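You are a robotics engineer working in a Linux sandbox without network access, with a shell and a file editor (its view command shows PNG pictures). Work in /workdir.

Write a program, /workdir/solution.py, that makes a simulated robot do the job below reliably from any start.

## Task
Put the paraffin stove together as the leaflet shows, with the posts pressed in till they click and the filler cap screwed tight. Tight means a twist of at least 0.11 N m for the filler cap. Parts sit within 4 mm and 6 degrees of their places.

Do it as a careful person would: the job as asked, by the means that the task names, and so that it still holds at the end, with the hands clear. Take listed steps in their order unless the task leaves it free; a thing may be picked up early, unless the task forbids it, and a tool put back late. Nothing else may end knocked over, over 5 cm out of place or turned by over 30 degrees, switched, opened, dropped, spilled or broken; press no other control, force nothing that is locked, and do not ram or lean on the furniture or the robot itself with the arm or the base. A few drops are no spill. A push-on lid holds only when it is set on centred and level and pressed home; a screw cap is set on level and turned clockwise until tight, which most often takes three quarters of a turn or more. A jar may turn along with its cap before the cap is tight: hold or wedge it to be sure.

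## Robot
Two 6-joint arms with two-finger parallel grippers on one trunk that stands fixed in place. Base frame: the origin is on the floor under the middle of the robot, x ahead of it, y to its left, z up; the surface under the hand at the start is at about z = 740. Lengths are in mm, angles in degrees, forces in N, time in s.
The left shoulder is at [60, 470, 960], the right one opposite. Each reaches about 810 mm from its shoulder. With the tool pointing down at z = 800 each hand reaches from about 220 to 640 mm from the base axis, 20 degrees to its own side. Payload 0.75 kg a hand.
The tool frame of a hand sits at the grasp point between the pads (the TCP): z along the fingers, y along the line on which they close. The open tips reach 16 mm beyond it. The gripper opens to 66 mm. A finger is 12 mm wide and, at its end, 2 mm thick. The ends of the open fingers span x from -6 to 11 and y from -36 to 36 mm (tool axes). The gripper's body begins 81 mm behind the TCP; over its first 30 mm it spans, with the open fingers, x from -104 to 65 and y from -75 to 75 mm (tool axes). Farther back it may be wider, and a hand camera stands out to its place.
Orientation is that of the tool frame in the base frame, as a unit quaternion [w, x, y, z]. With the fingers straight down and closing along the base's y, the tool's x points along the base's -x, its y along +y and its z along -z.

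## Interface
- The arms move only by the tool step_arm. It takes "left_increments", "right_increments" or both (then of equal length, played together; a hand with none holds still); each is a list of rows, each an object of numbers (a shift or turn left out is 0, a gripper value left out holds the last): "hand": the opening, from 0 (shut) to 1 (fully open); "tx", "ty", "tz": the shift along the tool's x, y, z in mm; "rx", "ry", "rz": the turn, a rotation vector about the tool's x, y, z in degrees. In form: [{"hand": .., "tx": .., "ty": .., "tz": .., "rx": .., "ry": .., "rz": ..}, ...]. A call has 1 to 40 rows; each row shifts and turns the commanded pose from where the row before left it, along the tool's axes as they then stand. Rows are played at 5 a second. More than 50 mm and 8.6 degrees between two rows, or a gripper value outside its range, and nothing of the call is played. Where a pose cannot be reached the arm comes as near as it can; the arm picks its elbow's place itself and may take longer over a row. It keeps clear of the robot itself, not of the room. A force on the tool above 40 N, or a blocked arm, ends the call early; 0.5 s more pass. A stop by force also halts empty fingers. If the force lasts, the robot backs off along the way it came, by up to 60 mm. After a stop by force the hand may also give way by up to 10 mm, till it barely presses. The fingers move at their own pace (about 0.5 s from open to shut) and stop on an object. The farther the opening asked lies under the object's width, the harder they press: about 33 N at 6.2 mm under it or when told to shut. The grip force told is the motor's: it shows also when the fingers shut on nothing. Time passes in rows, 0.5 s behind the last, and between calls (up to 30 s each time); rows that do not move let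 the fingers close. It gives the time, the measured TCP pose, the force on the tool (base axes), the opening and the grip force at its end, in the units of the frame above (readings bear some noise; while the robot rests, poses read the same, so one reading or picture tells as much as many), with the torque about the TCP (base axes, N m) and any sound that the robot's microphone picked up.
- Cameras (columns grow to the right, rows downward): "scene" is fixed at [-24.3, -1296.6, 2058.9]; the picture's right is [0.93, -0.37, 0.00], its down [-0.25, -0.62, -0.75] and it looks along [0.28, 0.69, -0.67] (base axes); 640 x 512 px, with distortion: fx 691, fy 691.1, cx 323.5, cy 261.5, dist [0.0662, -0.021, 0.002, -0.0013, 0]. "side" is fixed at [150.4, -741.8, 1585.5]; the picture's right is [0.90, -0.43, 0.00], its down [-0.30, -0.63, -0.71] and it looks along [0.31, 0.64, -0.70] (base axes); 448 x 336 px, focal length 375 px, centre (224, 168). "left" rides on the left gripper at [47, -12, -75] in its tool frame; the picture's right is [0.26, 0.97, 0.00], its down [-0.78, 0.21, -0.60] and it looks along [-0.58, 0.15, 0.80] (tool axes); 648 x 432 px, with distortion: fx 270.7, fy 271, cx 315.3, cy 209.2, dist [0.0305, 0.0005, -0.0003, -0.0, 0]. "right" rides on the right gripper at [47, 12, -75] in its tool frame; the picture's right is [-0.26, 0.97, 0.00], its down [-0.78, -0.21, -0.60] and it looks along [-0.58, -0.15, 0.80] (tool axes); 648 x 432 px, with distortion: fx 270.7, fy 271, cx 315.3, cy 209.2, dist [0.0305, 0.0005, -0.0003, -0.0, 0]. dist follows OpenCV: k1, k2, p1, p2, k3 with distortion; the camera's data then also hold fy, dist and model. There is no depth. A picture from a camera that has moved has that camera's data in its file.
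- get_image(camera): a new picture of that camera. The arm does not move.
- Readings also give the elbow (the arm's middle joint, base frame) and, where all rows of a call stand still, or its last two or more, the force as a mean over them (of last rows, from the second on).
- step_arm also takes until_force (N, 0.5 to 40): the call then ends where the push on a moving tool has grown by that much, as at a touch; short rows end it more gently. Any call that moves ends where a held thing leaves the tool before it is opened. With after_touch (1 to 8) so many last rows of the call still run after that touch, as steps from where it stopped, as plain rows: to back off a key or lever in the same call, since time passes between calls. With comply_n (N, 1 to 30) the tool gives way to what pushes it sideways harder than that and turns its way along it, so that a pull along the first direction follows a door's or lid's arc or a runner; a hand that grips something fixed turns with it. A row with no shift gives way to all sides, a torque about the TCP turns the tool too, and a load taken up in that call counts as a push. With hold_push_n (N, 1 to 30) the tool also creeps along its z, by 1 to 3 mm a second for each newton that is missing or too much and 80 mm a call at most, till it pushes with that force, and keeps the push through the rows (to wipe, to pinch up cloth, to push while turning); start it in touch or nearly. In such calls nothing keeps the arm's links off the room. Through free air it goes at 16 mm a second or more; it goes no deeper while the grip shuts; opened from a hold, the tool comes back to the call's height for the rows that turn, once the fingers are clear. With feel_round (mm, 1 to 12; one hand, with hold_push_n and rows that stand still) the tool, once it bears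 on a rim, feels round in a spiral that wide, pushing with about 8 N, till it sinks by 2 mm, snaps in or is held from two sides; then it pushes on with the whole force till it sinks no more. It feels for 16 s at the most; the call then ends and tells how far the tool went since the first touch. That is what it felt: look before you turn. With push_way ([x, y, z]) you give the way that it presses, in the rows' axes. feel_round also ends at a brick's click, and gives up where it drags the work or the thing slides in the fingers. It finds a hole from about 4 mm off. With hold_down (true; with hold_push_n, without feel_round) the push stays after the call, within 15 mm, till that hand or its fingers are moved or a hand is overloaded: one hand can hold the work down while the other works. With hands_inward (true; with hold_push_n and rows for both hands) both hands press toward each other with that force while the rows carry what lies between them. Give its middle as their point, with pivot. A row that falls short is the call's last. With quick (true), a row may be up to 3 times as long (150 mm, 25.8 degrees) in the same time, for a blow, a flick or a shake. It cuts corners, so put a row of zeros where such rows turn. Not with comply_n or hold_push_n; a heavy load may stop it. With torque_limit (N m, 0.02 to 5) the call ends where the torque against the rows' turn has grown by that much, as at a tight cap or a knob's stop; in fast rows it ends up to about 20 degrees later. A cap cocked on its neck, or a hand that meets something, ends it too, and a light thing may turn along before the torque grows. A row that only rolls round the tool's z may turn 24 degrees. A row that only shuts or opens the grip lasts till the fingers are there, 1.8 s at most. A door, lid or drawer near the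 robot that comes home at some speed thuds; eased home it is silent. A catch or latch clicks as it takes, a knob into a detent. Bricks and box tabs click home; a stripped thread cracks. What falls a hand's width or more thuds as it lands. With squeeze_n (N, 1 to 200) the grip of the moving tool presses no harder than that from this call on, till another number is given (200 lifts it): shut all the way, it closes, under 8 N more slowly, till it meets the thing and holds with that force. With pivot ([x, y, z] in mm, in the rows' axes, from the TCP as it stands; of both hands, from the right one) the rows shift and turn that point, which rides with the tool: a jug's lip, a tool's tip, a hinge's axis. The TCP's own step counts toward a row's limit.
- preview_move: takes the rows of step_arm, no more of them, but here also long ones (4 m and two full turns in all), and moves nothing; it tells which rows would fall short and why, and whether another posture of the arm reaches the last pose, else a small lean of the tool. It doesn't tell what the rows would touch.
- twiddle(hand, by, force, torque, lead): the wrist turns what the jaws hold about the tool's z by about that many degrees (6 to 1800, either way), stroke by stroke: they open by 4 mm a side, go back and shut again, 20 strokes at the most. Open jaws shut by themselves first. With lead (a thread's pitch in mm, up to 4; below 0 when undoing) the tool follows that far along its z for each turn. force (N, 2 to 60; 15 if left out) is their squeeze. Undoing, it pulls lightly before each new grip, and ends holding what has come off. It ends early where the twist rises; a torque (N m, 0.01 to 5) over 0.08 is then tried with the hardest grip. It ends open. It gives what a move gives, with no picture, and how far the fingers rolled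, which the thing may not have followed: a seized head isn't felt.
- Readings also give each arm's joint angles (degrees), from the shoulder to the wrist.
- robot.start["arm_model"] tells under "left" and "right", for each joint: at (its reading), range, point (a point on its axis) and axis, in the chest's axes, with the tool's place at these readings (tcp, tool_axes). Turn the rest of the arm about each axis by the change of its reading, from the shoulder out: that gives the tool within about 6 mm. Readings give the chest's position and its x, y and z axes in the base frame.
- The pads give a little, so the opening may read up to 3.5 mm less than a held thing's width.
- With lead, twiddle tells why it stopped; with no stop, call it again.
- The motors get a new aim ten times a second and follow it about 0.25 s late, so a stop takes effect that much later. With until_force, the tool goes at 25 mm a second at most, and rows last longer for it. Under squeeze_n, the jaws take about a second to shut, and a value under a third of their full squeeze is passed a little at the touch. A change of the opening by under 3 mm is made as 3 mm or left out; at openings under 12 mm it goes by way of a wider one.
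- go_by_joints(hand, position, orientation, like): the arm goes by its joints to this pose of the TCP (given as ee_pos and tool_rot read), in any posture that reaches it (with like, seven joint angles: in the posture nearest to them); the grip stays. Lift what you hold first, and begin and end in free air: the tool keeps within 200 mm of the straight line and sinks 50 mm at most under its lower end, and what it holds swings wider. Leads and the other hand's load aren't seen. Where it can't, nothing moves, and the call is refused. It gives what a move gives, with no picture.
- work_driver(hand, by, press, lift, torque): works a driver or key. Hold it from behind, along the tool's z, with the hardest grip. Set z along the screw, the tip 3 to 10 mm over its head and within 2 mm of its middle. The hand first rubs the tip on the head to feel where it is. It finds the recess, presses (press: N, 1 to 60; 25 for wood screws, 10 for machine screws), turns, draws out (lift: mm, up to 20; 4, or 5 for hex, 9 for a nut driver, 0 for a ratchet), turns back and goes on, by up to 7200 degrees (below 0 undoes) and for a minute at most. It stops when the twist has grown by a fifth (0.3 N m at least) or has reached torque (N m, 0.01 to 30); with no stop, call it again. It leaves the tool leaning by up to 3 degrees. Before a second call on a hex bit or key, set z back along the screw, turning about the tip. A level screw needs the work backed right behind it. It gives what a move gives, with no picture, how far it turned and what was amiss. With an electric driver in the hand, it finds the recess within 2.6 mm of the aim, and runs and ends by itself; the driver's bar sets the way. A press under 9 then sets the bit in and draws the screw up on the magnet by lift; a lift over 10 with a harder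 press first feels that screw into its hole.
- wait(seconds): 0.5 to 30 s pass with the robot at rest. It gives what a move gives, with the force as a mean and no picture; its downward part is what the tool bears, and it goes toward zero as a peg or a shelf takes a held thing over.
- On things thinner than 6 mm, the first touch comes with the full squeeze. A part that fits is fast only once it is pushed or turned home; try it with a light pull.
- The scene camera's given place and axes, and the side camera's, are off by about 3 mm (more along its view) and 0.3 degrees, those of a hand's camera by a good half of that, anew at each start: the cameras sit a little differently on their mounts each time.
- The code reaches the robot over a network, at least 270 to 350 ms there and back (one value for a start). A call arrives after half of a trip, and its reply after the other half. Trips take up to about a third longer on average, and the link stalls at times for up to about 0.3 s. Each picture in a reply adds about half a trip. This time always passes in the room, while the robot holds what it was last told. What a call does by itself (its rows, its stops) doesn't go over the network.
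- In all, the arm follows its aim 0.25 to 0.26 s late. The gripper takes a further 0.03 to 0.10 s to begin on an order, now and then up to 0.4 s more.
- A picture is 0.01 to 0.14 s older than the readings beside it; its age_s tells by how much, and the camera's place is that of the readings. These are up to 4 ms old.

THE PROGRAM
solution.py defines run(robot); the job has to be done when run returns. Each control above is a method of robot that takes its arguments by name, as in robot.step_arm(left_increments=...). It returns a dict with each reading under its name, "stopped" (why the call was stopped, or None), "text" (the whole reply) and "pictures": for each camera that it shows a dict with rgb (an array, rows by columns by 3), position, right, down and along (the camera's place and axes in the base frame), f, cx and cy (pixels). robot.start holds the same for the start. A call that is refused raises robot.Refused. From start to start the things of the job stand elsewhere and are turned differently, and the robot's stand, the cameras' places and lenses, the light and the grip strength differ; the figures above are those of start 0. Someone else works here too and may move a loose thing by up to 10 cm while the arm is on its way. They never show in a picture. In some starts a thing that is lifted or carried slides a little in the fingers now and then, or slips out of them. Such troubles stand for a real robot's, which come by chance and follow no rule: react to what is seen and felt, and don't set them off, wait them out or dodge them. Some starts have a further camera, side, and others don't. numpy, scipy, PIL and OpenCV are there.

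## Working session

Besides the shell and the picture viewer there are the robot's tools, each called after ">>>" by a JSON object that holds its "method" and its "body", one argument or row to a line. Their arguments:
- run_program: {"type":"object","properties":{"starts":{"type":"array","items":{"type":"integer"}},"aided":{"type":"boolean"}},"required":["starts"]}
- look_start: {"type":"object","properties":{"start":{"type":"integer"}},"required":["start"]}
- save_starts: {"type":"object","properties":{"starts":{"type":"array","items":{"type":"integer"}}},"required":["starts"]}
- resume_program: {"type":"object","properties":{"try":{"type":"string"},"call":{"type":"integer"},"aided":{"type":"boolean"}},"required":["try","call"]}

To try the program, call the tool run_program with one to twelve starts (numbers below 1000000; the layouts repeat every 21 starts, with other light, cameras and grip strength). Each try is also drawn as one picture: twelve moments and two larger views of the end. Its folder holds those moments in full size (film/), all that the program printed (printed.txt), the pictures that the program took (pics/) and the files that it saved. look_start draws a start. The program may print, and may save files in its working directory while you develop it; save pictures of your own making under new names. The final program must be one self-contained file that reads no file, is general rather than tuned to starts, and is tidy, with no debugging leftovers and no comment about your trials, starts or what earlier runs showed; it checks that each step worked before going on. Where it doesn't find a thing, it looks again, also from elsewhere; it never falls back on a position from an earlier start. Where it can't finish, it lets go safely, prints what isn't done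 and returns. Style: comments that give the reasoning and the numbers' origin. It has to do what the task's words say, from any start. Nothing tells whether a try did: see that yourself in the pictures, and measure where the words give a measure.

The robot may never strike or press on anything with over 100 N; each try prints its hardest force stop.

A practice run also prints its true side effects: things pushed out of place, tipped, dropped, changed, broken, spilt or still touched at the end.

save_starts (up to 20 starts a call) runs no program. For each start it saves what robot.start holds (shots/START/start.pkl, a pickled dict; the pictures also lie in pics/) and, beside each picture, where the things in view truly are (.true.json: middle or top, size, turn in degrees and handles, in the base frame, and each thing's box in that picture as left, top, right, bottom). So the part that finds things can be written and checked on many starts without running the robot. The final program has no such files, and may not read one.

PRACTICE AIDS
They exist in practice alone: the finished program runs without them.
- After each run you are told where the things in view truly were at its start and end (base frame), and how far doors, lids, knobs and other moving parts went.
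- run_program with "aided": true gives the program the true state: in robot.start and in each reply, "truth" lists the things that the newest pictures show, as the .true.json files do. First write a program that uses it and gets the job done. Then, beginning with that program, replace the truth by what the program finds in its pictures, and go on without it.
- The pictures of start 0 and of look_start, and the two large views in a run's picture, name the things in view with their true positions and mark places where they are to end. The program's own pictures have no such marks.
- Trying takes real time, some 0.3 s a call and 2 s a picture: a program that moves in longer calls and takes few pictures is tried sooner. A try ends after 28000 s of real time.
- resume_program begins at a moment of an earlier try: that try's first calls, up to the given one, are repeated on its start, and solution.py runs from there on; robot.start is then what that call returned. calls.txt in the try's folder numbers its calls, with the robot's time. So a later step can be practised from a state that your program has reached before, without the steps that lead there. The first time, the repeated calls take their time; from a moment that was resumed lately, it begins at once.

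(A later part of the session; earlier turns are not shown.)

```bash
cd /workdir && cat src/a_geo.py src/b_parts.py src/c_belief.py
```

```text
"""Puts the paraffin stove together: filler cap, wicks, narrow and wide sleeve, heat jacket, flame
spreader, posts, drip plate and pot support, in the leaflet's order.

The fits have about a millimetre of play, while the arms' readings are off by centimetres. So all rests
on the hand cameras: models of the parts are fitted to the edges in their pictures, and one Gaussian
belief ties together the arms' errors and the poses of all things. For each part one hand takes it, both
cameras measure how it is held, it is lowered by feel, and its seat is checked in new pictures. A step
that goes wrong raises Trouble, and is taken up again from the state that is then seen.
"""
from typing import NamedTuple

import cv2
import numpy as np
from numpy.linalg import inv, norm
from scipy.spatial import cKDTree
from scipy.spatial.transform import Rotation


class Trouble(Exception):
    """A step did not work out."""


# ---------------------------------------------------------------- poses (4x4; mm, degrees)

def shift(x=0.0, y=0.0, z=0.0):
    pose = np.eye(4)
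    pose[:3, 3] = x, y, z
    return pose


def turn(axis, angle):
    c, s = np.cos(np.radians(angle)), np.sin(np.radians(angle))
    i, j = {'x': (1, 2), 'y': (2, 0), 'z': (0, 1)}[axis]
    pose = np.eye(4)
    pose[i, i], pose[i, j], pose[j, i], pose[j, j] = c, -s, s, c
    return pose


def to_pose(six):
    """The pose of a shift and a rotation vector."""
    pose = shift(*six[:3])
    pose[:3, :3] = cv2.Rodrigues(np.radians(six[3:]))[0]
    return pose


def to_six(pose):
    return np.r_[pose[:3, 3], Rotation.from_matrix(pose[:3, :3]).as_rotvec(degrees=True)]


def apply(pose, points):
    return np.asarray(points, float) @ pose[:3, :3].T + pose[:3, 3]


def polar(radius, angle, z=0.0):
    return np.array([radius * np.cos(np.radians(angle)), radius * np.sin(np.radians(angle)), z])


def bearing(vector):
    return np.degrees(np.arctan2(vector[1], vector[0]))


def wrap(angle, period=360.0):
    return (angle + period / 2) % period - period / 2


def tilt(pose):
    return np.degrees(np.arccos(np.clip(pose[2, 2], -1, 1)))


def pointing(place, heading, lean=0.0, roll=0.0):
    """A tool pose: fingers down, then leant so that their tips swing toward the heading."""
    return shift(*place) @ turn('z', heading) @ turn('y', 180 - lean) @ turn('z', roll)


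# ---------------------------------------------------------------- shapes

TABLE, GREEN, BLACK, BRASS, RED, WHITE, WOOD, SHINY, RIM, MESH = range(10)


class Shape:
    """A body made of turned pieces (material, axis, profile of radius and height) and of
    upright boxes (material, pose of the middle, half sizes)."""

    def __init__(self, lathes=(), boxes=()):
        self.lathes, self.boxes = list(lathes), list(boxes)
        # Flat rings get a trace of slope, so that one formula serves for every cone.
        self.cones = np.array([(axis[0], axis[1], r0, z0, r1, z1 if z1 != z0 else z0 + 0.01, material)
                               for material, axis, profile in self.lathes
                               for (r0, z0), (r1, z1) in zip(profile, profile[1:])]).reshape(-1, 7)
        self.rings = np.array(sorted({(axis[0], axis[1], r, z) for _, axis, profile in self.lathes
                                      for r, z in profile if r > 0})).reshape(-1, 4)
        corners = [apply(pose, np.multiply(half, (a, b, c))) for _, pose, half in self.boxes
                   for a in (-1, 1) for b in (-1, 1) for c in (-1, 1)]
        spans = np.array([(np.hypot(x, y) + r, z) for x, y, r, z in self.rings]
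                         + [(np.hypot(x, y), z) for x, y, z in corners])
        self.radius, self.top = spans.max(0)
        self.middle = np.array([0, 0, (self.top + spans[:, 1].min()) / 2])
        self.bound = np.hypot(spans[:, 0], spans[:, 1] - self.middle[2]).max()
        self.is_rod = self.top > 10 * self.radius

    def lying(self):
        """Its pose when it has fallen over, about the place under its middle."""
        return shift(-self.top / 2, 0, self.radius) @ turn('y', 90)

    def dulled(self):
        """As it looks when it lies: a rim is bright only while it mirrors the ceiling."""
        return Shape([(SHINY if material == RIM else material, *rest) for material, *rest in self.lathes], self.boxes)

    def core(self):
        """A plainer shape to search for: a rack's block, or else what is round about the axis."""
        block = [piece for piece in self.boxes if piece[0] == WOOD]
        return Shape(boxes=block) if block else Shape(piece for piece in self.lathes if norm(piece[1][:2]) == 0)

    def points(self):
        """Points on the rims."""
        return np.array([polar(r, angle, z) + (x, y, 0) for x, y, r, z in self.rings
                         for angle in np.linspace(0, 360, 4 + int(r / 4), endpoint=False)])

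    def gap(self, points):
        """How far each point keeps from the body, taken as solid down to the ground."""
        x, y, r, z = self.rings.T
        beside = [np.hypot(points[:, :1] - x, points[:, 1:2] - y) - r]
        above = [points[:, 2:] - z]
        for _, pose, half in self.boxes:
            outside = np.abs(apply(inv(pose), points)) - half
            beside.append(outside[:, :2].max(1, keepdims=True))
            above.append(points[:, 2:] - pose[2, 3] - half[2])
        return np.maximum(np.hstack(beside), np.hstack(above)).min(1)

    def cast(self, eye, rays):
        """How far each unit ray from the eye goes till it meets the body, and what it meets."""
        depth, material = np.full(len(rays), np.inf), np.zeros(len(rays), int)
        near = norm(np.cross(rays, self.middle - eye), axis=1) < self.bound
        rays, hits, kinds = rays[near], [], []
        x, y, r0, z0, r1, z1, cone_material = self.cones.T
        slope = (r1 - r0) / (z1 - z0)
        ex, ey, er = eye[0] - x, eye[1] - y, r0 + slope * (eye[2] - z0)
        dx, dy, dz = rays.T[:, :, None]
        a = dx ** 2 + dy ** 2 - (slope * dz) ** 2
        b = dx * ex + dy * ey - slope * dz * er
        with np.errstate(invalid='ignore', divide='ignore'):
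            root = np.sqrt(b * b - a * (ex ** 2 + ey ** 2 - er ** 2))
            for t in ((-b - root) / a, (-b + root) / a):
                z = eye[2] + t * dz
                hits.append(np.where((t > 0) & ((z - z0) * (z - z1) <= 0), t, np.inf))
                kinds += list(cone_material)
            for box_material, pose, half in self.boxes:
                start, way = apply(inv(pose), eye), rays @ pose[:3, :3]
                t = np.stack([(half - start) / way, (np.negative(half) - start) / way])
                enter, leave = t.min(0).max(1), t.max(0).min(1)
                hits.append(np.where((enter > 0) & (enter < leave), enter, np.inf)[:, None])
                kinds.append(box_material)
        hits = np.hstack(hits)
        depth[near], material[near] = hits.min(1), np.array(kinds)[hits.argmin(1)]
        return depth, np.where(np.isfinite(depth), material, TABLE)

    def outline(self, eye, step):
        """Points, about a step apart, and their tangents on all lines that may show as edges."""
        points, tangents, lines = [], [], []
        for x, y, r, z in self.rings:
            angle = np.linspace(0, 2 * np.pi, int(np.clip(2 * np.pi * r / step, 12, 110)), endpoint=False)
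            c, s = np.cos(angle), np.sin(angle)
            points.append(np.c_[x + r * c, y + r * s, z + 0 * c])
            tangents.append(np.c_[-s, c, 0 * c])
        for x, y, r0, z0, r1, z1, _ in self.cones:
            toward = eye[:2] - (x, y)
            cosine = (r0 + (r1 - r0) / (z1 - z0) * (eye[2] - z0)) / max(norm(toward), 1e-6)
            if abs(cosine) < 1 and abs(z1 - z0) > 3:
                for side in (-1, 1):
                    angle = bearing(toward) + side * np.degrees(np.arccos(cosine))
                    lines.append((polar(r0, angle, z0) + (x, y, 0), polar(r1, angle, z1) + (x, y, 0)))
        for _, pose, half in self.boxes:
            for axis in range(3):
                for a, b in ((1, 1), (1, -1), (-1, 1), (-1, -1)):
                    lines.append([apply(pose, np.roll((end, a, b), axis) * half) for end in (-1, 1)])
        for start, end in lines:
            length = norm(end - start)
            count = max(1, int(length / step))
            points.append(start + (np.arange(count)[:, None] + 0.5) / count * (end - start))
            tangents.append(np.tile((end - start) / length, (count, 1)))
        return np.vstack(points), np.vstack(tangents)
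# The parts, measured in hand-camera pictures. Each has its origin under its middle; the tank's x
# points away from the filler neck, at the far socket.
AXIS = (0, 0)
TUBES = [polar(38, 22.5 + 45 * k, 101) for k in range(8)]
SOCKETS = [polar(98, 120 * k, 73) for k in range(3)]
NECK = polar(95.8, 180, 70)
DECK = 92.0


def sleeve_shape(outer):
    """Perforated sheet between two beads."""
    wall = outer - 1.2
    return Shape([(MESH, AXIS, [(outer - 2, 80), (outer - 2, 0), (outer, 0), (outer, 2), (wall, 3), (wall, 77), (outer, 78), (outer, 80)]),
                  (RIM, AXIS, [(outer, 80), (outer - 2, 80)])])


def mouth_pieces(top, rim, outer, inner, foot):
    return [(SHINY, top, [(outer, foot), (outer, top[2])]), (rim, top, [(outer, top[2]), (inner, top[2])]),
            (BLACK, top, [(inner, top[2]), (0, top[2] - 1)])]


def wick_pieces(axis=AXIS, foot=0.0):
    return [(SHINY, axis, [(0, foot), (4, foot), (4, foot + 80)]),
            (WHITE, axis, [(4, foot + 80), (4, foot + 114), (0, foot + 114)])]


def post_pieces(axis=AXIS, foot=0.0):
    return [(SHINY, axis, [(0, foot), (5, foot), (5, foot + 122), (3.3, foot + 122), (3.3, foot + 133), (0, foot + 136)])]


TANK = Shape(
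    [(GREEN, AXIS, [(119.5, 0), (119.5, 44), (116.7, 50.3), (112.7, 54.7), (50, 56), (50, 88.5)]),
     (BLACK, AXIS, [(50, 88.5), (70.6, 88.5), (70.6, 98.5), (68.7, 99.4), (67.3, 96), (67.3, DECK), (27, DECK),
                    (22.2, 101.4), (0, 101.4)])]
    + mouth_pieces(NECK, BRASS, 13.1, 10.5, 55)
    + [piece for tube in TUBES for piece in mouth_pieces(tube, BRASS, 6.55, 0, DECK)[:2]]
    + [piece for socket in SOCKETS for piece in mouth_pieces(socket, RIM, 9, 5.3, 55)])
CAP = Shape([(RED, AXIS, [(0, 0), (16.4, 0), (16.4, 17), (0, 17)])])
WICK = Shape(wick_pieces())
POST = Shape(post_pieces())
NARROW, WIDE = sleeve_shape(29), sleeve_shape(48)
JACKET = Shape([(GREEN, AXIS, [(64, 0), (66, 0), (66, 80), (64, 80), (64, 0)])])
SPREADER = Shape([(BLACK, AXIS, [(0, 0), (25, 0), (25, 6), (30.5, 6), (30.5, 9.5), (7, 9.5)]),
                  (SHINY, AXIS, [(7, 9.5), (7, 24)]), (BRASS, AXIS, [(7, 24), (0, 24)])])
PLATE = Shape([(GREEN, AXIS, [(68.5, 3), (68.5, 0), (116.5, 0), (116.5, 17), (113.5, 17), (113.5, 3), (68.5, 3)])]
              + [(SHINY, polar(98, 120 * k), [(4, 3.1), (0, 3.1)]) for k in range(3)])
SUPPORT = Shape([(BLACK, AXIS, [(83.5, 0), (91.7, 0), (91.7, 8), (83.5, 8), (83.5, 0)])],
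                [(BLACK, turn('z', 45 + 90 * k) @ shift(r, 0, z), half) for k in range(4)
                 for r, z, half in ((62, 25, (29, 3, 7)), (87.5, 13, (4.5, 5, 5)))])
WICK_RACK, POST_RACK = (36.5, 72, 20.5), (30, 46, 19)
WICK_HOLES = [np.array([x, y, 6.0]) for x in (-18, 18) for y in (-51, -17, 17, 51)]
POST_HOLES = [np.array([0, y, 6.0]) for y in (-32, 0, 32)]


# The table's top short of its edges, the robot's platform, and whatever lies round them.
GROUND = Shape(boxes=[(TABLE, shift(500, 0, -1), (275, 640, 1)), (BLACK, shift(z=50), (205, 700, 50)),
                      (BLACK, shift(z=-3), (5000, 5000, 1))])


def rack_shape(half, pieces, holes):
    return Shape([piece for hole in holes for piece in pieces(hole, hole[2])], [(WOOD, shift(z=half[2]), half)])
# ---------------------------------------------------------------- what is known, and how well

class Belief:
    """One Gaussian over the errors of both arms and the poses of all things."""

    def __init__(self):
        self.x, self.cov = np.zeros(0), np.zeros((0, 0))

    def add(self, sigmas):
        index = len(self.x) + np.arange(len(sigmas))
        self.x, self.cov = np.r_[self.x, np.zeros(len(sigmas))], np.pad(self.cov, (0, len(sigmas)))
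        self.fade(index, sigmas)
        return index

    def fade(self, index, sigmas, keep=0.0):
        """Forget these entries, wholly or all but a share, in favour of zero with that spread."""
        self.x[index] *= keep
        self.cov[index] *= keep
        self.cov[:, index] *= keep
        self.loosen(index, np.multiply(sigmas, np.sqrt(1 - keep ** 2)))

    def loosen(self, index, sigmas):
        self.cov[index, index] += np.square(sigmas)

    def linearise(self, pose_of, index):
        """A pose that depends on these entries, its derivatives, and its covariance."""
        pose = pose_of(self.x)
        back, slopes = inv(pose), np.zeros((6, len(self.x)))
        for i in index:
            x = self.x.copy()
            x[i] += 1e-3
            step = back @ pose_of(x)
            slopes[:, i] = np.r_[step[:3, 3], np.degrees([step[2, 1], step[0, 2], step[1, 0]])] * 1e3
        return pose, slopes, slopes @ self.cov @ slopes.T

    def learn(self, slopes, prior, change, information):
        """Take in that a linearised pose was found changed by so much."""
        gain = self.cov @ slopes.T @ inv(prior)
        self.x += gain @ change
        self.cov -= gain @ (prior - inv(inv(prior) + information)) @ gain.T
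        self.cov = (self.cov + self.cov.T) / 2


class Thing:
    """A body at parent * frame * (small unknown pose) * local; the parent is a thing or an arm.
    Its marks are things that sit on it, and tell its place where they hide it. Its origin is the seat
    that it was taken from."""

    def __init__(self, belief, name, shape=None, period=0):
        self.belief, self.name, self.shape, self.period = belief, name, shape, period
        self.index = belief.add(np.zeros(6))
        self.parent = self.frame = self.local = self.origin = None
        self.lost, self.clicked, self.marks = True, False, []

    def put(self, parent, frame, sigmas, local=np.eye(4)):
        self.parent, self.frame, self.local, self.lost = parent, frame, local, False
        self.belief.fade(self.index, sigmas)

    def with_marks(self):
        """One shape for the thing and its marks."""
        lathes = [(material, apply(mark.frame, (*axis[:2], 0)), np.add(profile, (0, mark.frame[2, 3])))
                  for mark in self.marks for material, axis, profile in mark.shape.lathes]
        return Shape(self.shape.lathes + lathes, self.shape.boxes)

    def is_known(self):
        return not self.lost and (not isinstance(self.parent, Thing) or self.parent.is_known())

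    def like_turns(self):
        return np.arange(0, 360, self.period or 10)

    def lies(self):
        return tilt(self.pose()) > 40

    def relative(self, x=None):
        return self.frame @ to_pose((self.belief.x if x is None else x)[self.index]) @ self.local

    def pose(self, x=None):
        return self.parent.pose(x) @ self.relative(x) if self.parent else self.relative(x)

    def depends(self):
        return set(self.index) | (self.parent.depends() if self.parent else set())


class Seat(NamedTuple):
    """A place for a part, which rides with the thing that it is on."""
    parent: Thing
    frame: np.ndarray

    def pose(self):
        return self.parent.pose() @ self.frame
```

```bash
cd /workdir && cat src/d_arm.py
```

```text
# ---------------------------------------------------------------- the arms

# Upper arm, forearm and hand, from robot.start["arm_model"]. Joint vectors here are: azimuth, upper
# arm from the vertical, elbow, forearm roll, wrist pitch, wrist roll.
LINKS = np.array([305.85, 300.0, 199.7])
OPEN = 66.0
# The joint readings are off by some degrees, the links and the shoulder by some millimetres.
ARM_SIGMAS = np.r_[[2.0] * 3, [3.0] * 3, [2.0] * 3, [1.5] * 3]
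MOUNT_SIGMAS = np.r_[[1.5] * 3, [0.3] * 3]
# What these leave unexplained; it changes as the arm moves on.
SLACK_SIGMAS = np.r_[[0.7] * 3, [0.15] * 3]
# Degrees that each joint gives for a N m, measured by pressing.
COMPLIANCE = np.array([0, 0.17, 0.155, 1.5, 0.4, 1.5])


def joint_frames(q, links=LINKS):
    """The frames at shoulder, elbow, wrist and tool, from the shoulder's place."""
    shoulder = turn('z', q[0]) @ turn('y', q[1])
    elbow = shoulder @ shift(z=links[0]) @ turn('y', q[2])
    wrist = elbow @ shift(z=links[1]) @ turn('z', q[3]) @ turn('y', q[4])
    return shoulder, elbow, wrist, wrist @ turn('z', q[5]) @ shift(z=links[2])


def joints_for(tool, links=LINKS):
    upper, fore, hand = links
    wrist = apply(tool, (0, 0, -hand))
    span = min(norm(wrist), upper + fore - 1e-3)
    slant = np.degrees(np.arctan2(norm(wrist[:2]), wrist[2]))
    first = slant - np.degrees(np.arccos((upper ** 2 + span ** 2 - fore ** 2) / (2 * upper * span)))
    second = slant + np.degrees(np.arccos((fore ** 2 + span ** 2 - upper ** 2) / (2 * fore * span)))
    rest = (turn('z', bearing(wrist)) @ turn('y', second)).T @ tool
    return np.r_[bearing(wrist), first, second - first, Rotation.from_matrix(rest[:3, :3]).as_euler('ZYZ', degrees=True)]


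def lattice(low, high, step):
    axes = [np.linspace(a, b, 2 + int((b - a) / step)) for a, b in zip(low, high)]
    return np.stack(np.meshgrid(*axes), -1).reshape(-1, 3)


def finger_points(opening):
    """Measured in pictures: a finger widens from 12 to 48 mm and thickens from 3 to 24 mm."""
    x, y, z = lattice((-1, 0, -55), (1, 1, 16.5), 7).T
    x, y, z = np.r_[x, 0 * x], np.r_[y, y], np.r_[z, z]
    half = np.c_[x * np.interp(z, (-55, 16.5), (24, 6)), opening / 2 + y * np.interp(z, (-55, -10, 16.5), (24, 12.5, 3)), z]
    return np.vstack([half, half * (1, -1, 1)])


def body_points(side):
    """The fingers' rail, the camera, the motor and the wrist."""
    return np.vstack([lattice((-24, -75, -100), (24, 75, -70), 16),
                      lattice((36, -12.7 * side - 13, -95), (65, -12.7 * side + 13, -66), 11),
                      lattice((-104, -28, -135), (-30, 28, -95), 20), lattice((-32, -32, -240), (32, 32, -100), 33)])


def camera_mount(side):
    """The hand camera's pose in the tool frame: it looks at a point 10 mm behind the TCP."""
    place = np.array([47.3, -12.7 * side, -75.0])
    along = ((0, 0, -10) - place) / norm((0, 0, -10) - place)
    right = np.array([along[1], -along[0], 0]) / norm(along[:2])
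    mount = shift(*place)
    mount[:3, :3] = np.c_[right, np.cross(along, right), along]
    return mount


class Arm:
    """Moves one hand to true poses, by making up for the reading's errors and the joints' friction."""

    def __init__(self, robot, belief, name):
        self.robot, self.belief, self.name = robot, belief, name
        self.side = 1 if name == 'left' else -1
        self.base = shift(*np.add(robot.start['chest position'], (60, 470 * self.side, 0)))
        self.mount, self.body = camera_mount(self.side), body_points(self.side)
        self.held, self.part, self.least_opening = None, None, 0.0
        self.pair, self.tree = (), (None, None)
        self.errors, self.mount_errors = belief.add(ARM_SIGMAS), belief.add(MOUNT_SIGMAS)
        self.slack = belief.add(SLACK_SIGMAS)
        self.reading_bias, self.pictures, self.hues = np.zeros(6), 0, []
        self.drag, self.way = np.zeros((2, 6)), np.zeros(6)
        self.q, self.heard = None, ''
        self.read(robot.start)
        self.command, self.anchored = self.q, False

    # -- where it is

    def read(self, reply):
        w, x, y, z = reply[self.name + '_tool_rot']
        self.reading = shift(*reply[self.name + '_ee_pos'])
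        self.reading[:3, :3] = Rotation.from_quat([x, y, z, w]).as_matrix()
        self.opening, self.posture = reply[self.name + '_opening'], reply[self.name + '_joint angles']
        self.heard += str(reply.get('heard') or '') + ' '
        self.force = np.array(reply[self.name + '_ft_force'])
        self.torque = np.array(reply[self.name + '_wrist_torque'])
        q = joints_for(inv(self.base) @ self.reading @ to_pose(self.reading_bias))
        if self.q is not None:
            # Some 60 degrees of joint motion make the slack a new one.
            self.belief.fade(self.slack, SLACK_SIGMAS, np.exp(-norm(q - self.q) / 60))
        self.q = q

    def read_camera(self, camera):
        """A picture's camera pose is the finer reading; the other one is trimmed to agree with it."""
        tool = camera @ inv(self.mount)
        self.pictures += 1
        self.reading_bias += (to_six(inv(self.reading) @ tool) - self.reading_bias) / min(self.pictures, 15)
        self.q = joints_for(inv(self.base) @ tool)

    def pose(self, x=None, q=None):
        x = self.belief.x if x is None else x
        errors = x[self.errors]
        tool = joint_frames((self.q if q is None else q) + errors[:6], LINKS + errors[6:9])[-1]
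        return self.base @ shift(*errors[9:]) @ tool @ to_pose(x[self.slack])

    def has_clicked(self):
        """Whether a push fit has snapped home, and not popped out since."""
        return max(self.heard.rfind('snap'), self.heard.rfind('click')) > self.heard.rfind('pop')

    def depends(self):
        return set(self.errors) | set(self.slack)

    def solve(self, pose):
        """The joint readings at which the tool truly has this pose."""
        errors = self.belief.x[self.errors]
        tool = inv(self.base @ shift(*errors[9:])) @ pose @ inv(to_pose(self.belief.x[self.slack]))
        return joints_for(tool, LINKS + errors[6:9]) - errors[:6]

    def can_reach(self, pose, bend=22):
        """The elbow has to stay bent and the wrist too, or friction cannot be made up for."""
        q = self.solve(pose)
        return q[1] < 76 and q[2] > bend and abs(q[3]) < 100 and 10 < q[4] < 120 and abs(q[5]) < 160

    def outside(self):
        """A search tree of points on the hand and along the forearm."""
        if self.tree[0] is not self.q:
            _, elbow, wrist, _ = (self.base @ frame for frame in joint_frames(self.q))
            forearm = apply(elbow, lattice((-35, -35, 0), (35, 35, LINKS[1]), 40))
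            hand = apply(self.pose(), np.vstack([self.body, finger_points(self.opening)]))
            self.tree = self.q, cKDTree(np.vstack([forearm, hand]))
        return self.tree[1]

    def heading(self, place):
        return bearing(np.subtract(place[:2], self.base[:2, 3]))

    # -- moving

    def lag(self, q, way):
        """How far the joints rest from their command after moving this way (-1, 0 or 1 each): sag
        and friction, both growing with the levers (m) of the arm's weight; fitted to free moves."""
        shoulder, elbow, wrist, tool = joint_frames(q)
        at_elbow, at_wrist, at_tool = (frame[:3, 3] @ polar(1e-3, q[0]) for frame in (elbow, wrist, tool))
        hand = np.cross(tool[:3, 3] - wrist[:3, 3], (0, 0, -1e-3))
        upper = 0.35 * at_elbow + 0.5 * at_wrist + 0.15 * at_tool
        sag = np.array([0, 0.05 + 3.36 * upper, 1.57 * (0.7 * at_wrist + 0.3 * at_tool - at_elbow),
                        4.6 * hand @ elbow[:3, 2], 1.1 * hand @ wrist[:3, 1], 0])
        friction = np.array([0.11, 0.47 + 1.78 * upper, 0.4, 0.12, 0.2, 0.19])
        return sag - way * friction + self.drag[0] + way * self.drag[1]

    def call(self, control, **arguments):
        try:
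            reply = control(**arguments)
        except self.robot.Refused as refusal:
            self.anchored = False
            raise Trouble(f'a move of the {self.name} arm was refused: {refusal}')
        self.read(reply)
        if reply['stopped'] or (self.held and self.opening < self.least_opening):
            # Both arms now hold where they are, by commands that can only be guessed.
            for arm in self.pair:
                arm.read(reply)
                arm.command, arm.way, arm.anchored = arm.q - arm.lag(arm.q, 0), np.zeros(6), False
            raise Trouble(reply['stopped'] or f'the {self.held.name} slipped out')

    def jump(self, pose):
        """Go by the joints. As this command is absolute, the rows after it start from a known pose."""
        q = self.solve(pose)
        command = q - self.lag(q, 0)
        aim = self.base @ joint_frames(command)[-1]
        x, y, z, w = Rotation.from_matrix(aim[:3, :3]).as_quat()
        self.command, self.way, self.anchored = command, np.zeros(6), True
        self.call(self.robot.go_by_joints, hand=self.name, position=list(aim[:3, 3]), orientation=[w, x, y, z], like=self.posture)

    def send(self, commands, widths=(), **options):
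        """Play commanded joint vectors, one a row, with the openings (mm) of the first rows."""
        rows, before = [], joint_frames(self.command)[-1]
        for q, width in zip(commands, list(widths) + [None] * len(commands)):
            after = joint_frames(q)[-1]
            step = to_six(inv(before) @ after)
            count = int(np.ceil(max(norm(step[:3]) / 48, norm(step[3:]) / 8.4, 1e-9)))
            stations = [before @ to_pose(step * k / count) for k in range(count + 1)]
            for a, b in zip(stations, stations[1:]):
                rows.append(dict(zip(('tx', 'ty', 'tz', 'rx', 'ry', 'rz'), map(float, to_six(inv(a) @ b)))))
                if width is not None:
                    rows[-1]['hand'] = float(np.clip(width / OPEN, 0, 1))
            before = after
        for first in range(0, len(rows), 40):
            self.call(self.robot.step_arm, **{self.name + '_increments': rows[first:first + 40]}, **options)
        self.command = commands[-1]

    def follow(self, path, width=None):
        """Lead the joints along a path. Each command runs ahead by the friction; the last one takes
        that lead back, since a joint creeps on as long as it is left under tension."""
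        commands, before, way = [], self.q, np.zeros(6)
        pace = np.clip(np.abs(np.subtract(path, self.q)).max(0) / 0.05, 0, 1)
        for q in path:
            way = np.where(np.abs(q - before) > 1e-4, np.sign(q - before) * pace, way)
            commands.append(q - self.lag(q, way))
            before = q
        commands += [commands[-1]] * 2 + [path[-1] - self.lag(path[-1], 0)]
        self.way = np.zeros(6)
        self.send(commands, [width])
        miss = np.clip(self.q - path[-1], -0.8, 0.8)
        self.drag += 0.15 * miss, 0.08 * miss * way

    def route(self, poses, speed):
        """Joint vectors through these poses at up to so many mm a row, in arcs about the shoulder,
        easing in at the start and out at the end."""
        def unroll(pose):
            heading = self.heading(pose[:3, 3])
            return heading, turn('z', -heading) @ inv(self.base) @ pose

        stops = [unroll(pose) for pose in [self.pose()] + list(poses)]
        legs = [(b[0] - a[0], to_six(inv(a[1]) @ b[1])) for a, b in zip(stops, stops[1:])]
        # A degree counts as 10 mm at the shoulder and as 5 mm at the tool.
        marks = np.cumsum([0] + [max(np.hypot(10 * swing, norm(step[:3])), 5 * norm(step[3:]), 1e-6) for swing, step in legs])
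        count = int(np.ceil(1.5 * marks[-1] / speed))
        share = np.arange(1, count + 1) / count
        path = []
        for mark in marks[-1] * share ** 2 * (3 - 2 * share):
            leg = min(np.searchsorted(marks, mark), len(legs)) - 1
            part = (mark - marks[leg]) / (marks[leg + 1] - marks[leg])
            (heading, start), (swing, step) = stops[leg], legs[leg]
            path.append(self.solve(self.base @ turn('z', heading + part * swing) @ start @ to_pose(part * step)))
        return path

    def move(self, *poses, speed=36, width=None):
        self.follow(self.route(poses, speed), width)

    def settle(self, pose, within):
        """If the last move missed its pose, aim again, past it by a share of the misses."""
        aim = pose
        for _ in range(3):
            miss = self.pose()[:3, 3] - pose[:3, 3]
            log('miss', miss, self.q - self.solve(aim), self.drag[:, 1:3].ravel())
            if norm(miss) < within:
                return
            aim = shift(*-miss / 2) @ aim
            self.move(aim)

    def sideways(self, point, aside):
        """The change of azimuth and wrist that moves a point of the hand or its load aside."""
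        pose = self.pose()
        wrist = apply(pose, (0, 0, -LINKS[2]))
        frame = shift(*wrist) @ turn('z', self.heading(wrist))
        out, across = np.dot(aside, frame[:2, :2])
        change = self.solve(frame @ turn('y', -np.degrees(out / (wrist[2] - point[2]))) @ inv(frame) @ pose) - self.q
        change[0] += np.degrees(across / norm(point[:2] - self.base[:2, 3]))
        return change

    def sink(self, down, sideways=0):
        """Carry the command on downward by so much. Joints that keep their direction keep their
        friction and follow closely. So shoulder and elbow only sink, and any way aside is left to
        the azimuth and the wrist, which turn back easily."""
        rate = self.solve(shift(z=-1) @ self.pose()) - self.q
        change = down * rate + sideways
        way = np.where(np.abs(change) > (0.025, 9, 9, 0.08, 0.08, 0.1), np.sign(change), self.way)
        way[1:3] = np.clip(rate[1:3] / 0.015, -1, 1)
        start = self.command + self.lag(self.q, self.way) - self.lag(self.q, way)
        self.way, rows = way, 2 + int(down / 5)
        self.send([start + change * k / rows for k in range(1, rows + 1)])

    def press(self, force, point, sideways=0):
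        """Bear harder by so many newtons on a point. To sink on would tip the hand over, so each joint
        is given just the lead that makes its share of a plumb force."""
        local = apply(inv(self.pose()), point)
        levers = [(apply(self.pose(q=self.q + step), local)[2] - point[2]) / np.radians(1000) for step in np.eye(6)]
        change = -force * np.multiply(levers, COMPLIANCE) + sideways
        self.send([self.command + change / 2, self.command + change])

    def relax(self, width=None):
        """Take all tension out of the joints, and only then move the fingers."""
        self.way = np.zeros(6)
        self.send([self.q - self.lag(self.q, 0)] * 2, [None, width])

    def grip(self, width, **options):
        self.send([self.command], [width], **options)
```

```bash
cd /workdir && cat src/f_bench.py
```

```text
# ---------------------------------------------------------------- the bench: looking and getting about

TABLE_HEIGHT = 740.0
TABLE_SIGMAS = np.array([0, 0, 2, 0.1, 0.1, 0])
# How far (sigmas) a thing may have been nudged, and may be from a find on the table. One that has
# fallen may rest on another.
NUDGED = np.array([6, 6, 0, 0, 0, 3])
STANDING = np.array([10, 10, 0.3, 0.1, 0.1, 10])
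FALLEN = np.array([10, 10, 8, 8, 8, 8])
# True matches score 0.25 to 0.6, false ones mostly under 0.1.
SEEN, FOUND = 0.16, 0.2
# More evidence than a chance match of a few points gives.
PROOF = 3.0
UPRIGHT = np.eye(4)


class Guess(NamedTuple):
    """Where a lost thing may be, and how far (sigmas) from there."""
    seat: Seat
    nudge: np.ndarray
    rest: np.ndarray = UPRIGHT


class Bench:
    """Both arms and all things, with the means to find things and to keep clear of them."""

    def __init__(self, robot):
        self.robot, self.belief = robot, Belief()
        self.left, self.right = (Arm(robot, self.belief, name) for name in ('left', 'right'))
        self.left.pair = self.right.pair = self.left, self.right
        self.table = Thing(self.belief, 'table')
        self.table.put(None, shift(z=TABLE_HEIGHT), TABLE_SIGMAS)
        self.things, self.attempt, self.random = [], 0, np.random.default_rng(0)
        self.tank = self.new('tank', TANK, 360)

    def new(self, name, shape, period=0):
        self.things.append(Thing(self.belief, name, shape, period))
        return self.things[-1]

    def known(self, but=()):
        return [thing for thing in self.things if thing.is_known() and thing not in but]

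    def other(self, arm):
        return self.right if arm is self.left else self.left

    def photo(self, arm):
        picture = self.robot.get_image(camera=arm.name)['pictures'][arm.name]
        arm.read_camera(camera_pose(picture))
        return View(picture, arm, self.other(arm))

    def compare(self, view, thing, guess=None):
        """Match a thing near where it is believed to be: score, number of points, and what Belief.learn takes."""
        index = view.arm.depends() | set(view.arm.mount_errors) | thing.depends()
        pose, slopes, prior = self.belief.linearise(lambda x: inv(view.pose(x)) @ thing.pose(x), index)
        prior = prior + np.diag([0.1, 0.1, 0.1, 0.03, 0.03, 0.03]) ** 2
        others = [(other.shape, inv(view.pose()) @ other.pose()) for other in self.known([thing])]
        score, count, change, information = match(view, thing.shape.dulled() if thing.lies() else thing.shape, pose, prior, others,
                                                  None if guess is None else to_six(inv(pose) @ guess))
        return score, count, (slopes, prior, change, information)

    def track(self, view, thing, guess=None):
        """Learn from a picture, if it shows the thing within 4.5 sigmas of the belief. Gives the evidence:
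        above zero only then, and the weightier either way the more edges should have shown."""
        score, count, (slopes, prior, change, information) = self.compare(view, thing, guess)
        evidence = min(count, 100) * (score - 0.1)
        if score < SEEN or change @ inv(prior) @ change > 4.5 ** 2:
            return min(evidence, 0)
        self.belief.learn(slopes, prior, change, information)
        return evidence

    def sight(self, views, thing, nudge):
        """The evidence, if it is proof, that a thing is within a nudge (sigmas) of where it is believed to
        be. A fit can stick at wrong edges, so wide searches from either view may outbid the close one."""
        best = PROOF, self.belief.x, self.belief.cov
        _, x, cov = best
        for share, order, weight in ((0.15, 1, 1.0), (1, 1, 0.8), (1, -1, 0.8))[:len(views) + 1]:
            self.belief.x, self.belief.cov = x.copy(), cov.copy()
            self.belief.loosen(thing.index, np.multiply(nudge, share))
            evidence = weight * sum(self.track(view, each) for each in (thing, *thing.marks) for view in views[::order])
            log('   evidence', thing.name, share, order, round(evidence, 1), 'best', round(best[0], 1)) if (evidence < 10 if share < 1 else evidence > best[0]) else 0
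            if evidence > best[0]:
                best = evidence, self.belief.x, self.belief.cov
        evidence, self.belief.x, self.belief.cov = best
        return evidence if evidence > PROOF else 0

    def weigh(self, views, thing, guesses, enough):
        """Believe the guess that the pictures bear out best, if they give enough evidence for it."""
        x, cov, before = self.belief.x, self.belief.cov, dict(vars(thing))
        best = enough, x, cov, before
        for seat, nudge, rest in guesses:
            self.belief.x, self.belief.cov = x.copy(), cov.copy()
            thing.put(*seat, np.multiply(nudge, 0.1), rest)
            evidence = self.sight(views, thing, nudge)
            log('  guess', thing.name, seat.pose()[:3, 3], tilt(rest).round(), round(evidence, 1), thing.pose()[:3, 3], tilt(thing.pose()).round()) if evidence else 0
            # One rod is easily taken for its neighbour.
            if evidence > best[0] and (not thing.shape.is_rod or self.is_vacant(thing, thing.pose(), 0.9)):
                best = evidence, self.belief.x, self.belief.cov, dict(vars(thing))
        evidence, self.belief.x, self.belief.cov, state = best
        vars(thing).update(state)
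        return evidence > enough

    def is_vacant(self, thing, pose, level=0.1):
        """Whether a find at this pose keeps clear, at that share of its height, of all that is known.
        What lies may lie on something, and nothing can be mistaken for the tank."""
        inner = thing.shape.radius * (0.4 if thing.shape.boxes else 0.9)
        ring = apply(pose, [polar(radius, angle, level * thing.shape.top) for radius in (0, inner / 2, inner) for angle in range(0, 360, 45)])
        ring[:, 2] = np.maximum(ring[:, 2], ring[0, 2])
        return thing is self.tank or all(other.shape.gap(apply(inv(other.pose()), ring)).min() > 0
                                         for other in self.known([thing, self.left.held, self.right.held]))

    def spot(self, view, thing, around, reach, rest=UPRIGHT, sigmas=(8, 8, 12, 3, 3, 8)):
        """Search the table round a place. Gives the pose (camera frame) of the best find, or None."""
        floor = inv(view.pose()) @ self.table.pose() @ shift(around[0], around[1])
        core = thing.with_marks().core()
        others = [(other.shape, inv(view.pose()) @ other.pose()) for other in self.known([thing])]
        into = np.kron(np.eye(2), rest[:3, :3])
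        prior = into.T @ np.diag(sigmas) ** 2 @ into
        best = FOUND, None
        finds = [place @ rest for merit, place in search(view, core, floor, reach, rest)
                 if merit > 0.15 and self.is_vacant(thing, view.pose() @ place @ rest)]
        for pose in finds[:4]:
            score, _, change, _ = match(view, core, pose, prior, others)
            # A corner alone fits anywhere, so what is mostly out of sight counts for less.
            score *= min(1, 0.3 + Edges(view, core, pose).share)
            if score > best[0]:
                best = score, pose @ to_pose(change)
        return best[1]

    def spot_rod(self, views, thing, around):
        """Whether a rod is found round a place. It may lean anywhere, and its steel takes on any colour. So
        this breeds the line in space that best covers, in all views, what the known things leave unexplained."""
        bodies = [(GROUND, UPRIGHT)] + [(other.shape, inv(self.table.pose()) @ other.pose()) for other in self.known([thing])]
        eyes = [inv(view.pose()) @ self.table.pose() for view in views]
        maps = [view.streaks([(shape, eye @ pose) for shape, pose in bodies]) for view, eye in zip(views, eyes)]
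        half = thing.shape.top / 2

        def cover(middles, axes):
            points = middles[:, None] + axes[:, None] * np.linspace(-0.94, 0.94, 14)[:, None] * half
            lines = [view.project(apply(eye, points)) for view, eye in zip(views, eyes)]
            # From an overview a rod is up to 130 pixels long.
            return sum(sample(streaks, line).mean(1) * np.minimum(norm(line[:, 0] - line[:, -1], axis=1), 130)
                       for streaks, line in zip(maps, lines))

        middles = lattice((-200, -200, 5), (200, 200, 110), 8) + (*around, 0)
        shown = sum(sample(streaks, view.project(apply(eye, middles))) for view, eye, streaks in zip(views, eyes, maps))
        middles = middles[np.argsort(-shown)[:1500]].repeat(20, 0)
        axes = self.random.standard_normal(middles.shape) * (1, 1, 0.4)
        for spread in (12, 10, 8, 6, 5, 4, 3, 2, 1.5, 1):
            axes /= norm(axes, axis=1)[:, None]
            # Its lower end rests on the table, or at most on a rack.
            lowest = middles[:, 2] - np.abs(axes[:, 2]) * half
            middles[:, 2] += np.clip(lowest, 3, 46) - lowest
            merits = cover(middles, axes)
            best = np.argsort(-merits)[:400].repeat(25)
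            middle, axis, merit = middles[best[0]], axes[best[0]], merits[best[0]]
            steps = spread * self.random.standard_normal((2, len(best), 3)) * self.random.random((len(best), 1))
            middles, axes = middles[best] + steps[0], axes[best] + steps[1] / 50
        log('  rod', middle, axis, round(float(merit), 2))
        if merit < 30:
            return False
        # One that still stands has its tip up. Else its ends are told apart later.
        axis *= np.sign(axis[2])
        seat = Seat(self.table, shift(*middle) @ turn('z', bearing(axis)))
        rest = turn('y', np.degrees(np.arccos(axis[2]))) @ shift(z=-half)
        # Its edges tell more, if they show well.
        if not self.weigh(views, thing, [Guess(seat, FALLEN / 2, rest)], 6 * PROOF):
            thing.put(*seat, FALLEN / 2, rest)
        return True

    def turned(self, view, thing, pose):
        """Find how a spotted thing is turned. Of its like turns, one that was pushed aside has the
        nearest to its last."""
        if not thing.period:
            return pose
        last = bearing((inv(view.pose() @ pose) @ thing.pose())[:, 0]) if thing.parent else 0
        span = min(thing.period, 180) if thing.parent else thing.period
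        shape, poses = thing.with_marks(), [pose @ turn('z', last + angle) for angle in np.arange(-span / 2, span / 2, 2.5)]
        return max(poses, key=lambda pose: agreement(view, shape, pose))

    def on_table(self, pose, height=0.0):
        """The level seat, so high over the table, that lies under a pose."""
        pose = inv(self.table.pose()) @ pose
        return Seat(self.table, shift(*pose[:2, 3], height) @ turn('z', bearing(pose[:, 0])))

    # -- calibration

    def viewpoint(self, arm, target, heading, lean, distance, roll=0.0, row=14.0):
        """A tool pose whose camera has the target so far ahead, so many degrees in from the tool's z:
        between and before the fingers."""
        pose = pointing((0, 0, 0), heading, lean, roll)
        ray = np.array([-np.sin(np.radians(row)), 0.07 * arm.side, np.cos(np.radians(row))])
        return shift(*(target - apply(pose, arm.mount[:3, 3] + distance * ray / norm(ray)))) @ pose

    def sight_tank(self, view):
        """While an arm's errors are still large, the tank is searched for round where it should show."""
        pose = self.spot(view, self.tank, self.tank.pose()[:2, 3], 120)
        if pose is None:
            return []
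        believed = inv(pose) @ inv(view.pose()) @ self.tank.pose()
        pose = pose @ turn('z', bearing(believed[:, 0]))
        return [(view, pose)] if self.track(view, self.tank, guess=pose) > PROOF else []

    def first_sighting(self, arm):
        """Look for the tank from high up, as the arm's errors are not known yet."""
        self.tank.parent, self.tank.lost = None, True
        for place in ((480, 0), (480, 200 * arm.side), (330, 100 * arm.side), (620, 100 * arm.side)):
            arm.move(self.viewpoint(arm, np.r_[place, TABLE_HEIGHT + 90], arm.heading(place), 20, 320, row=20))
            view = self.photo(arm)
            pose = self.spot(view, self.tank, place, 350)
            if pose is not None:
                pose = self.turned(view, self.tank, pose)
                self.tank.put(*self.on_table(view.pose() @ pose), STANDING * (6, 6, 1, 1, 1, 1))
                if self.track(view, self.tank, guess=pose) > PROOF:
                    return view, inv(view.pose()) @ self.tank.pose()
                self.tank.parent, self.tank.lost = None, True
        raise Trouble('the tank was not found')

    def forget_errors(self, keep_offsets):
        self.belief.fade(self.table.index, TABLE_SIGMAS)
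        for arm in (self.left, self.right):
            offsets = self.belief.x[arm.errors[:6]]
            self.belief.fade(arm.errors, ARM_SIGMAS)
            self.belief.fade(arm.mount_errors, MOUNT_SIGMAS)
            self.belief.x[arm.errors[:6]] = offsets * keep_offsets

    def refit(self, sightings):
        """The first fits were linearised far from the truth, so they are done again from here. Gives the
        arms of those that agree."""
        self.tank.put(self.table, self.tank.relative(), STANDING)
        self.forget_errors(keep_offsets=True)
        agreed = []
        for view, pose in sightings:
            self.belief.fade(view.arm.slack, SLACK_SIGMAS)
            agreed += [view.arm] if self.track(view, self.tank, guess=pose) > PROOF else []
        for arm in (self.left, self.right):
            self.belief.fade(arm.slack, SLACK_SIGMAS)
        return agreed

    def home(self, arm):
        place = (330, 340 * arm.side, 1040)
        return pointing(place, arm.heading(place), 15)

    def view_tank(self, arm, swing, lean, roll, distance):
        target = apply(self.tank.pose(), (0, 0, DECK))
        poses = (self.viewpoint(arm, target, arm.heading(target) + swing, lean + more, distance, roll, 18) for more in range(0, 25, 4))
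        pose = next(filter(arm.can_reach, poses), None)
        if pose is None:
            return []
        arm.move(pose)
        return self.sight_tank(self.photo(arm))

    def calibrate(self):
        """Learn each arm's errors from views of the tank in many postures, high ones first."""
        self.forget_errors(keep_offsets=False)
        for arm in sorted((self.left, self.right), key=lambda arm: abs(arm.reading[1, 3])):
            arm.jump(self.home(arm))
        sightings = [self.first_sighting(self.left)]
        for arm in (self.left, self.right):
            # One arm alone cannot tell an error of its azimuth from the tank's place.
            self.belief.loosen(self.tank.index, 4 * NUDGED)
            for posture in ((5, 25, 0, 310), (20, 12, 40, 280), (-20, 12, -40, 280), (-22, 42, 30, 240),
                            (22, 42, -30, 240), (0, 48, 0, 210), (0, 25, 0, 210)):
                sightings += self.view_tank(arm, *posture)
            arm.move(self.home(arm))
        self.refit(sightings)
        agreed = self.refit(sightings)
        # All this is void if the tank has not stood still.
        closing = self.view_tank(self.left, 0, 30, 0, 280)
        self.left.move(self.home(self.left))
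        log('calibration', len(sightings), agreed.count(self.left), agreed.count(self.right), len(closing))
        if not closing or min(agreed.count(self.left), agreed.count(self.right)) < 5 - self.attempt:
            raise Trouble('the views of the tank do not agree')
```

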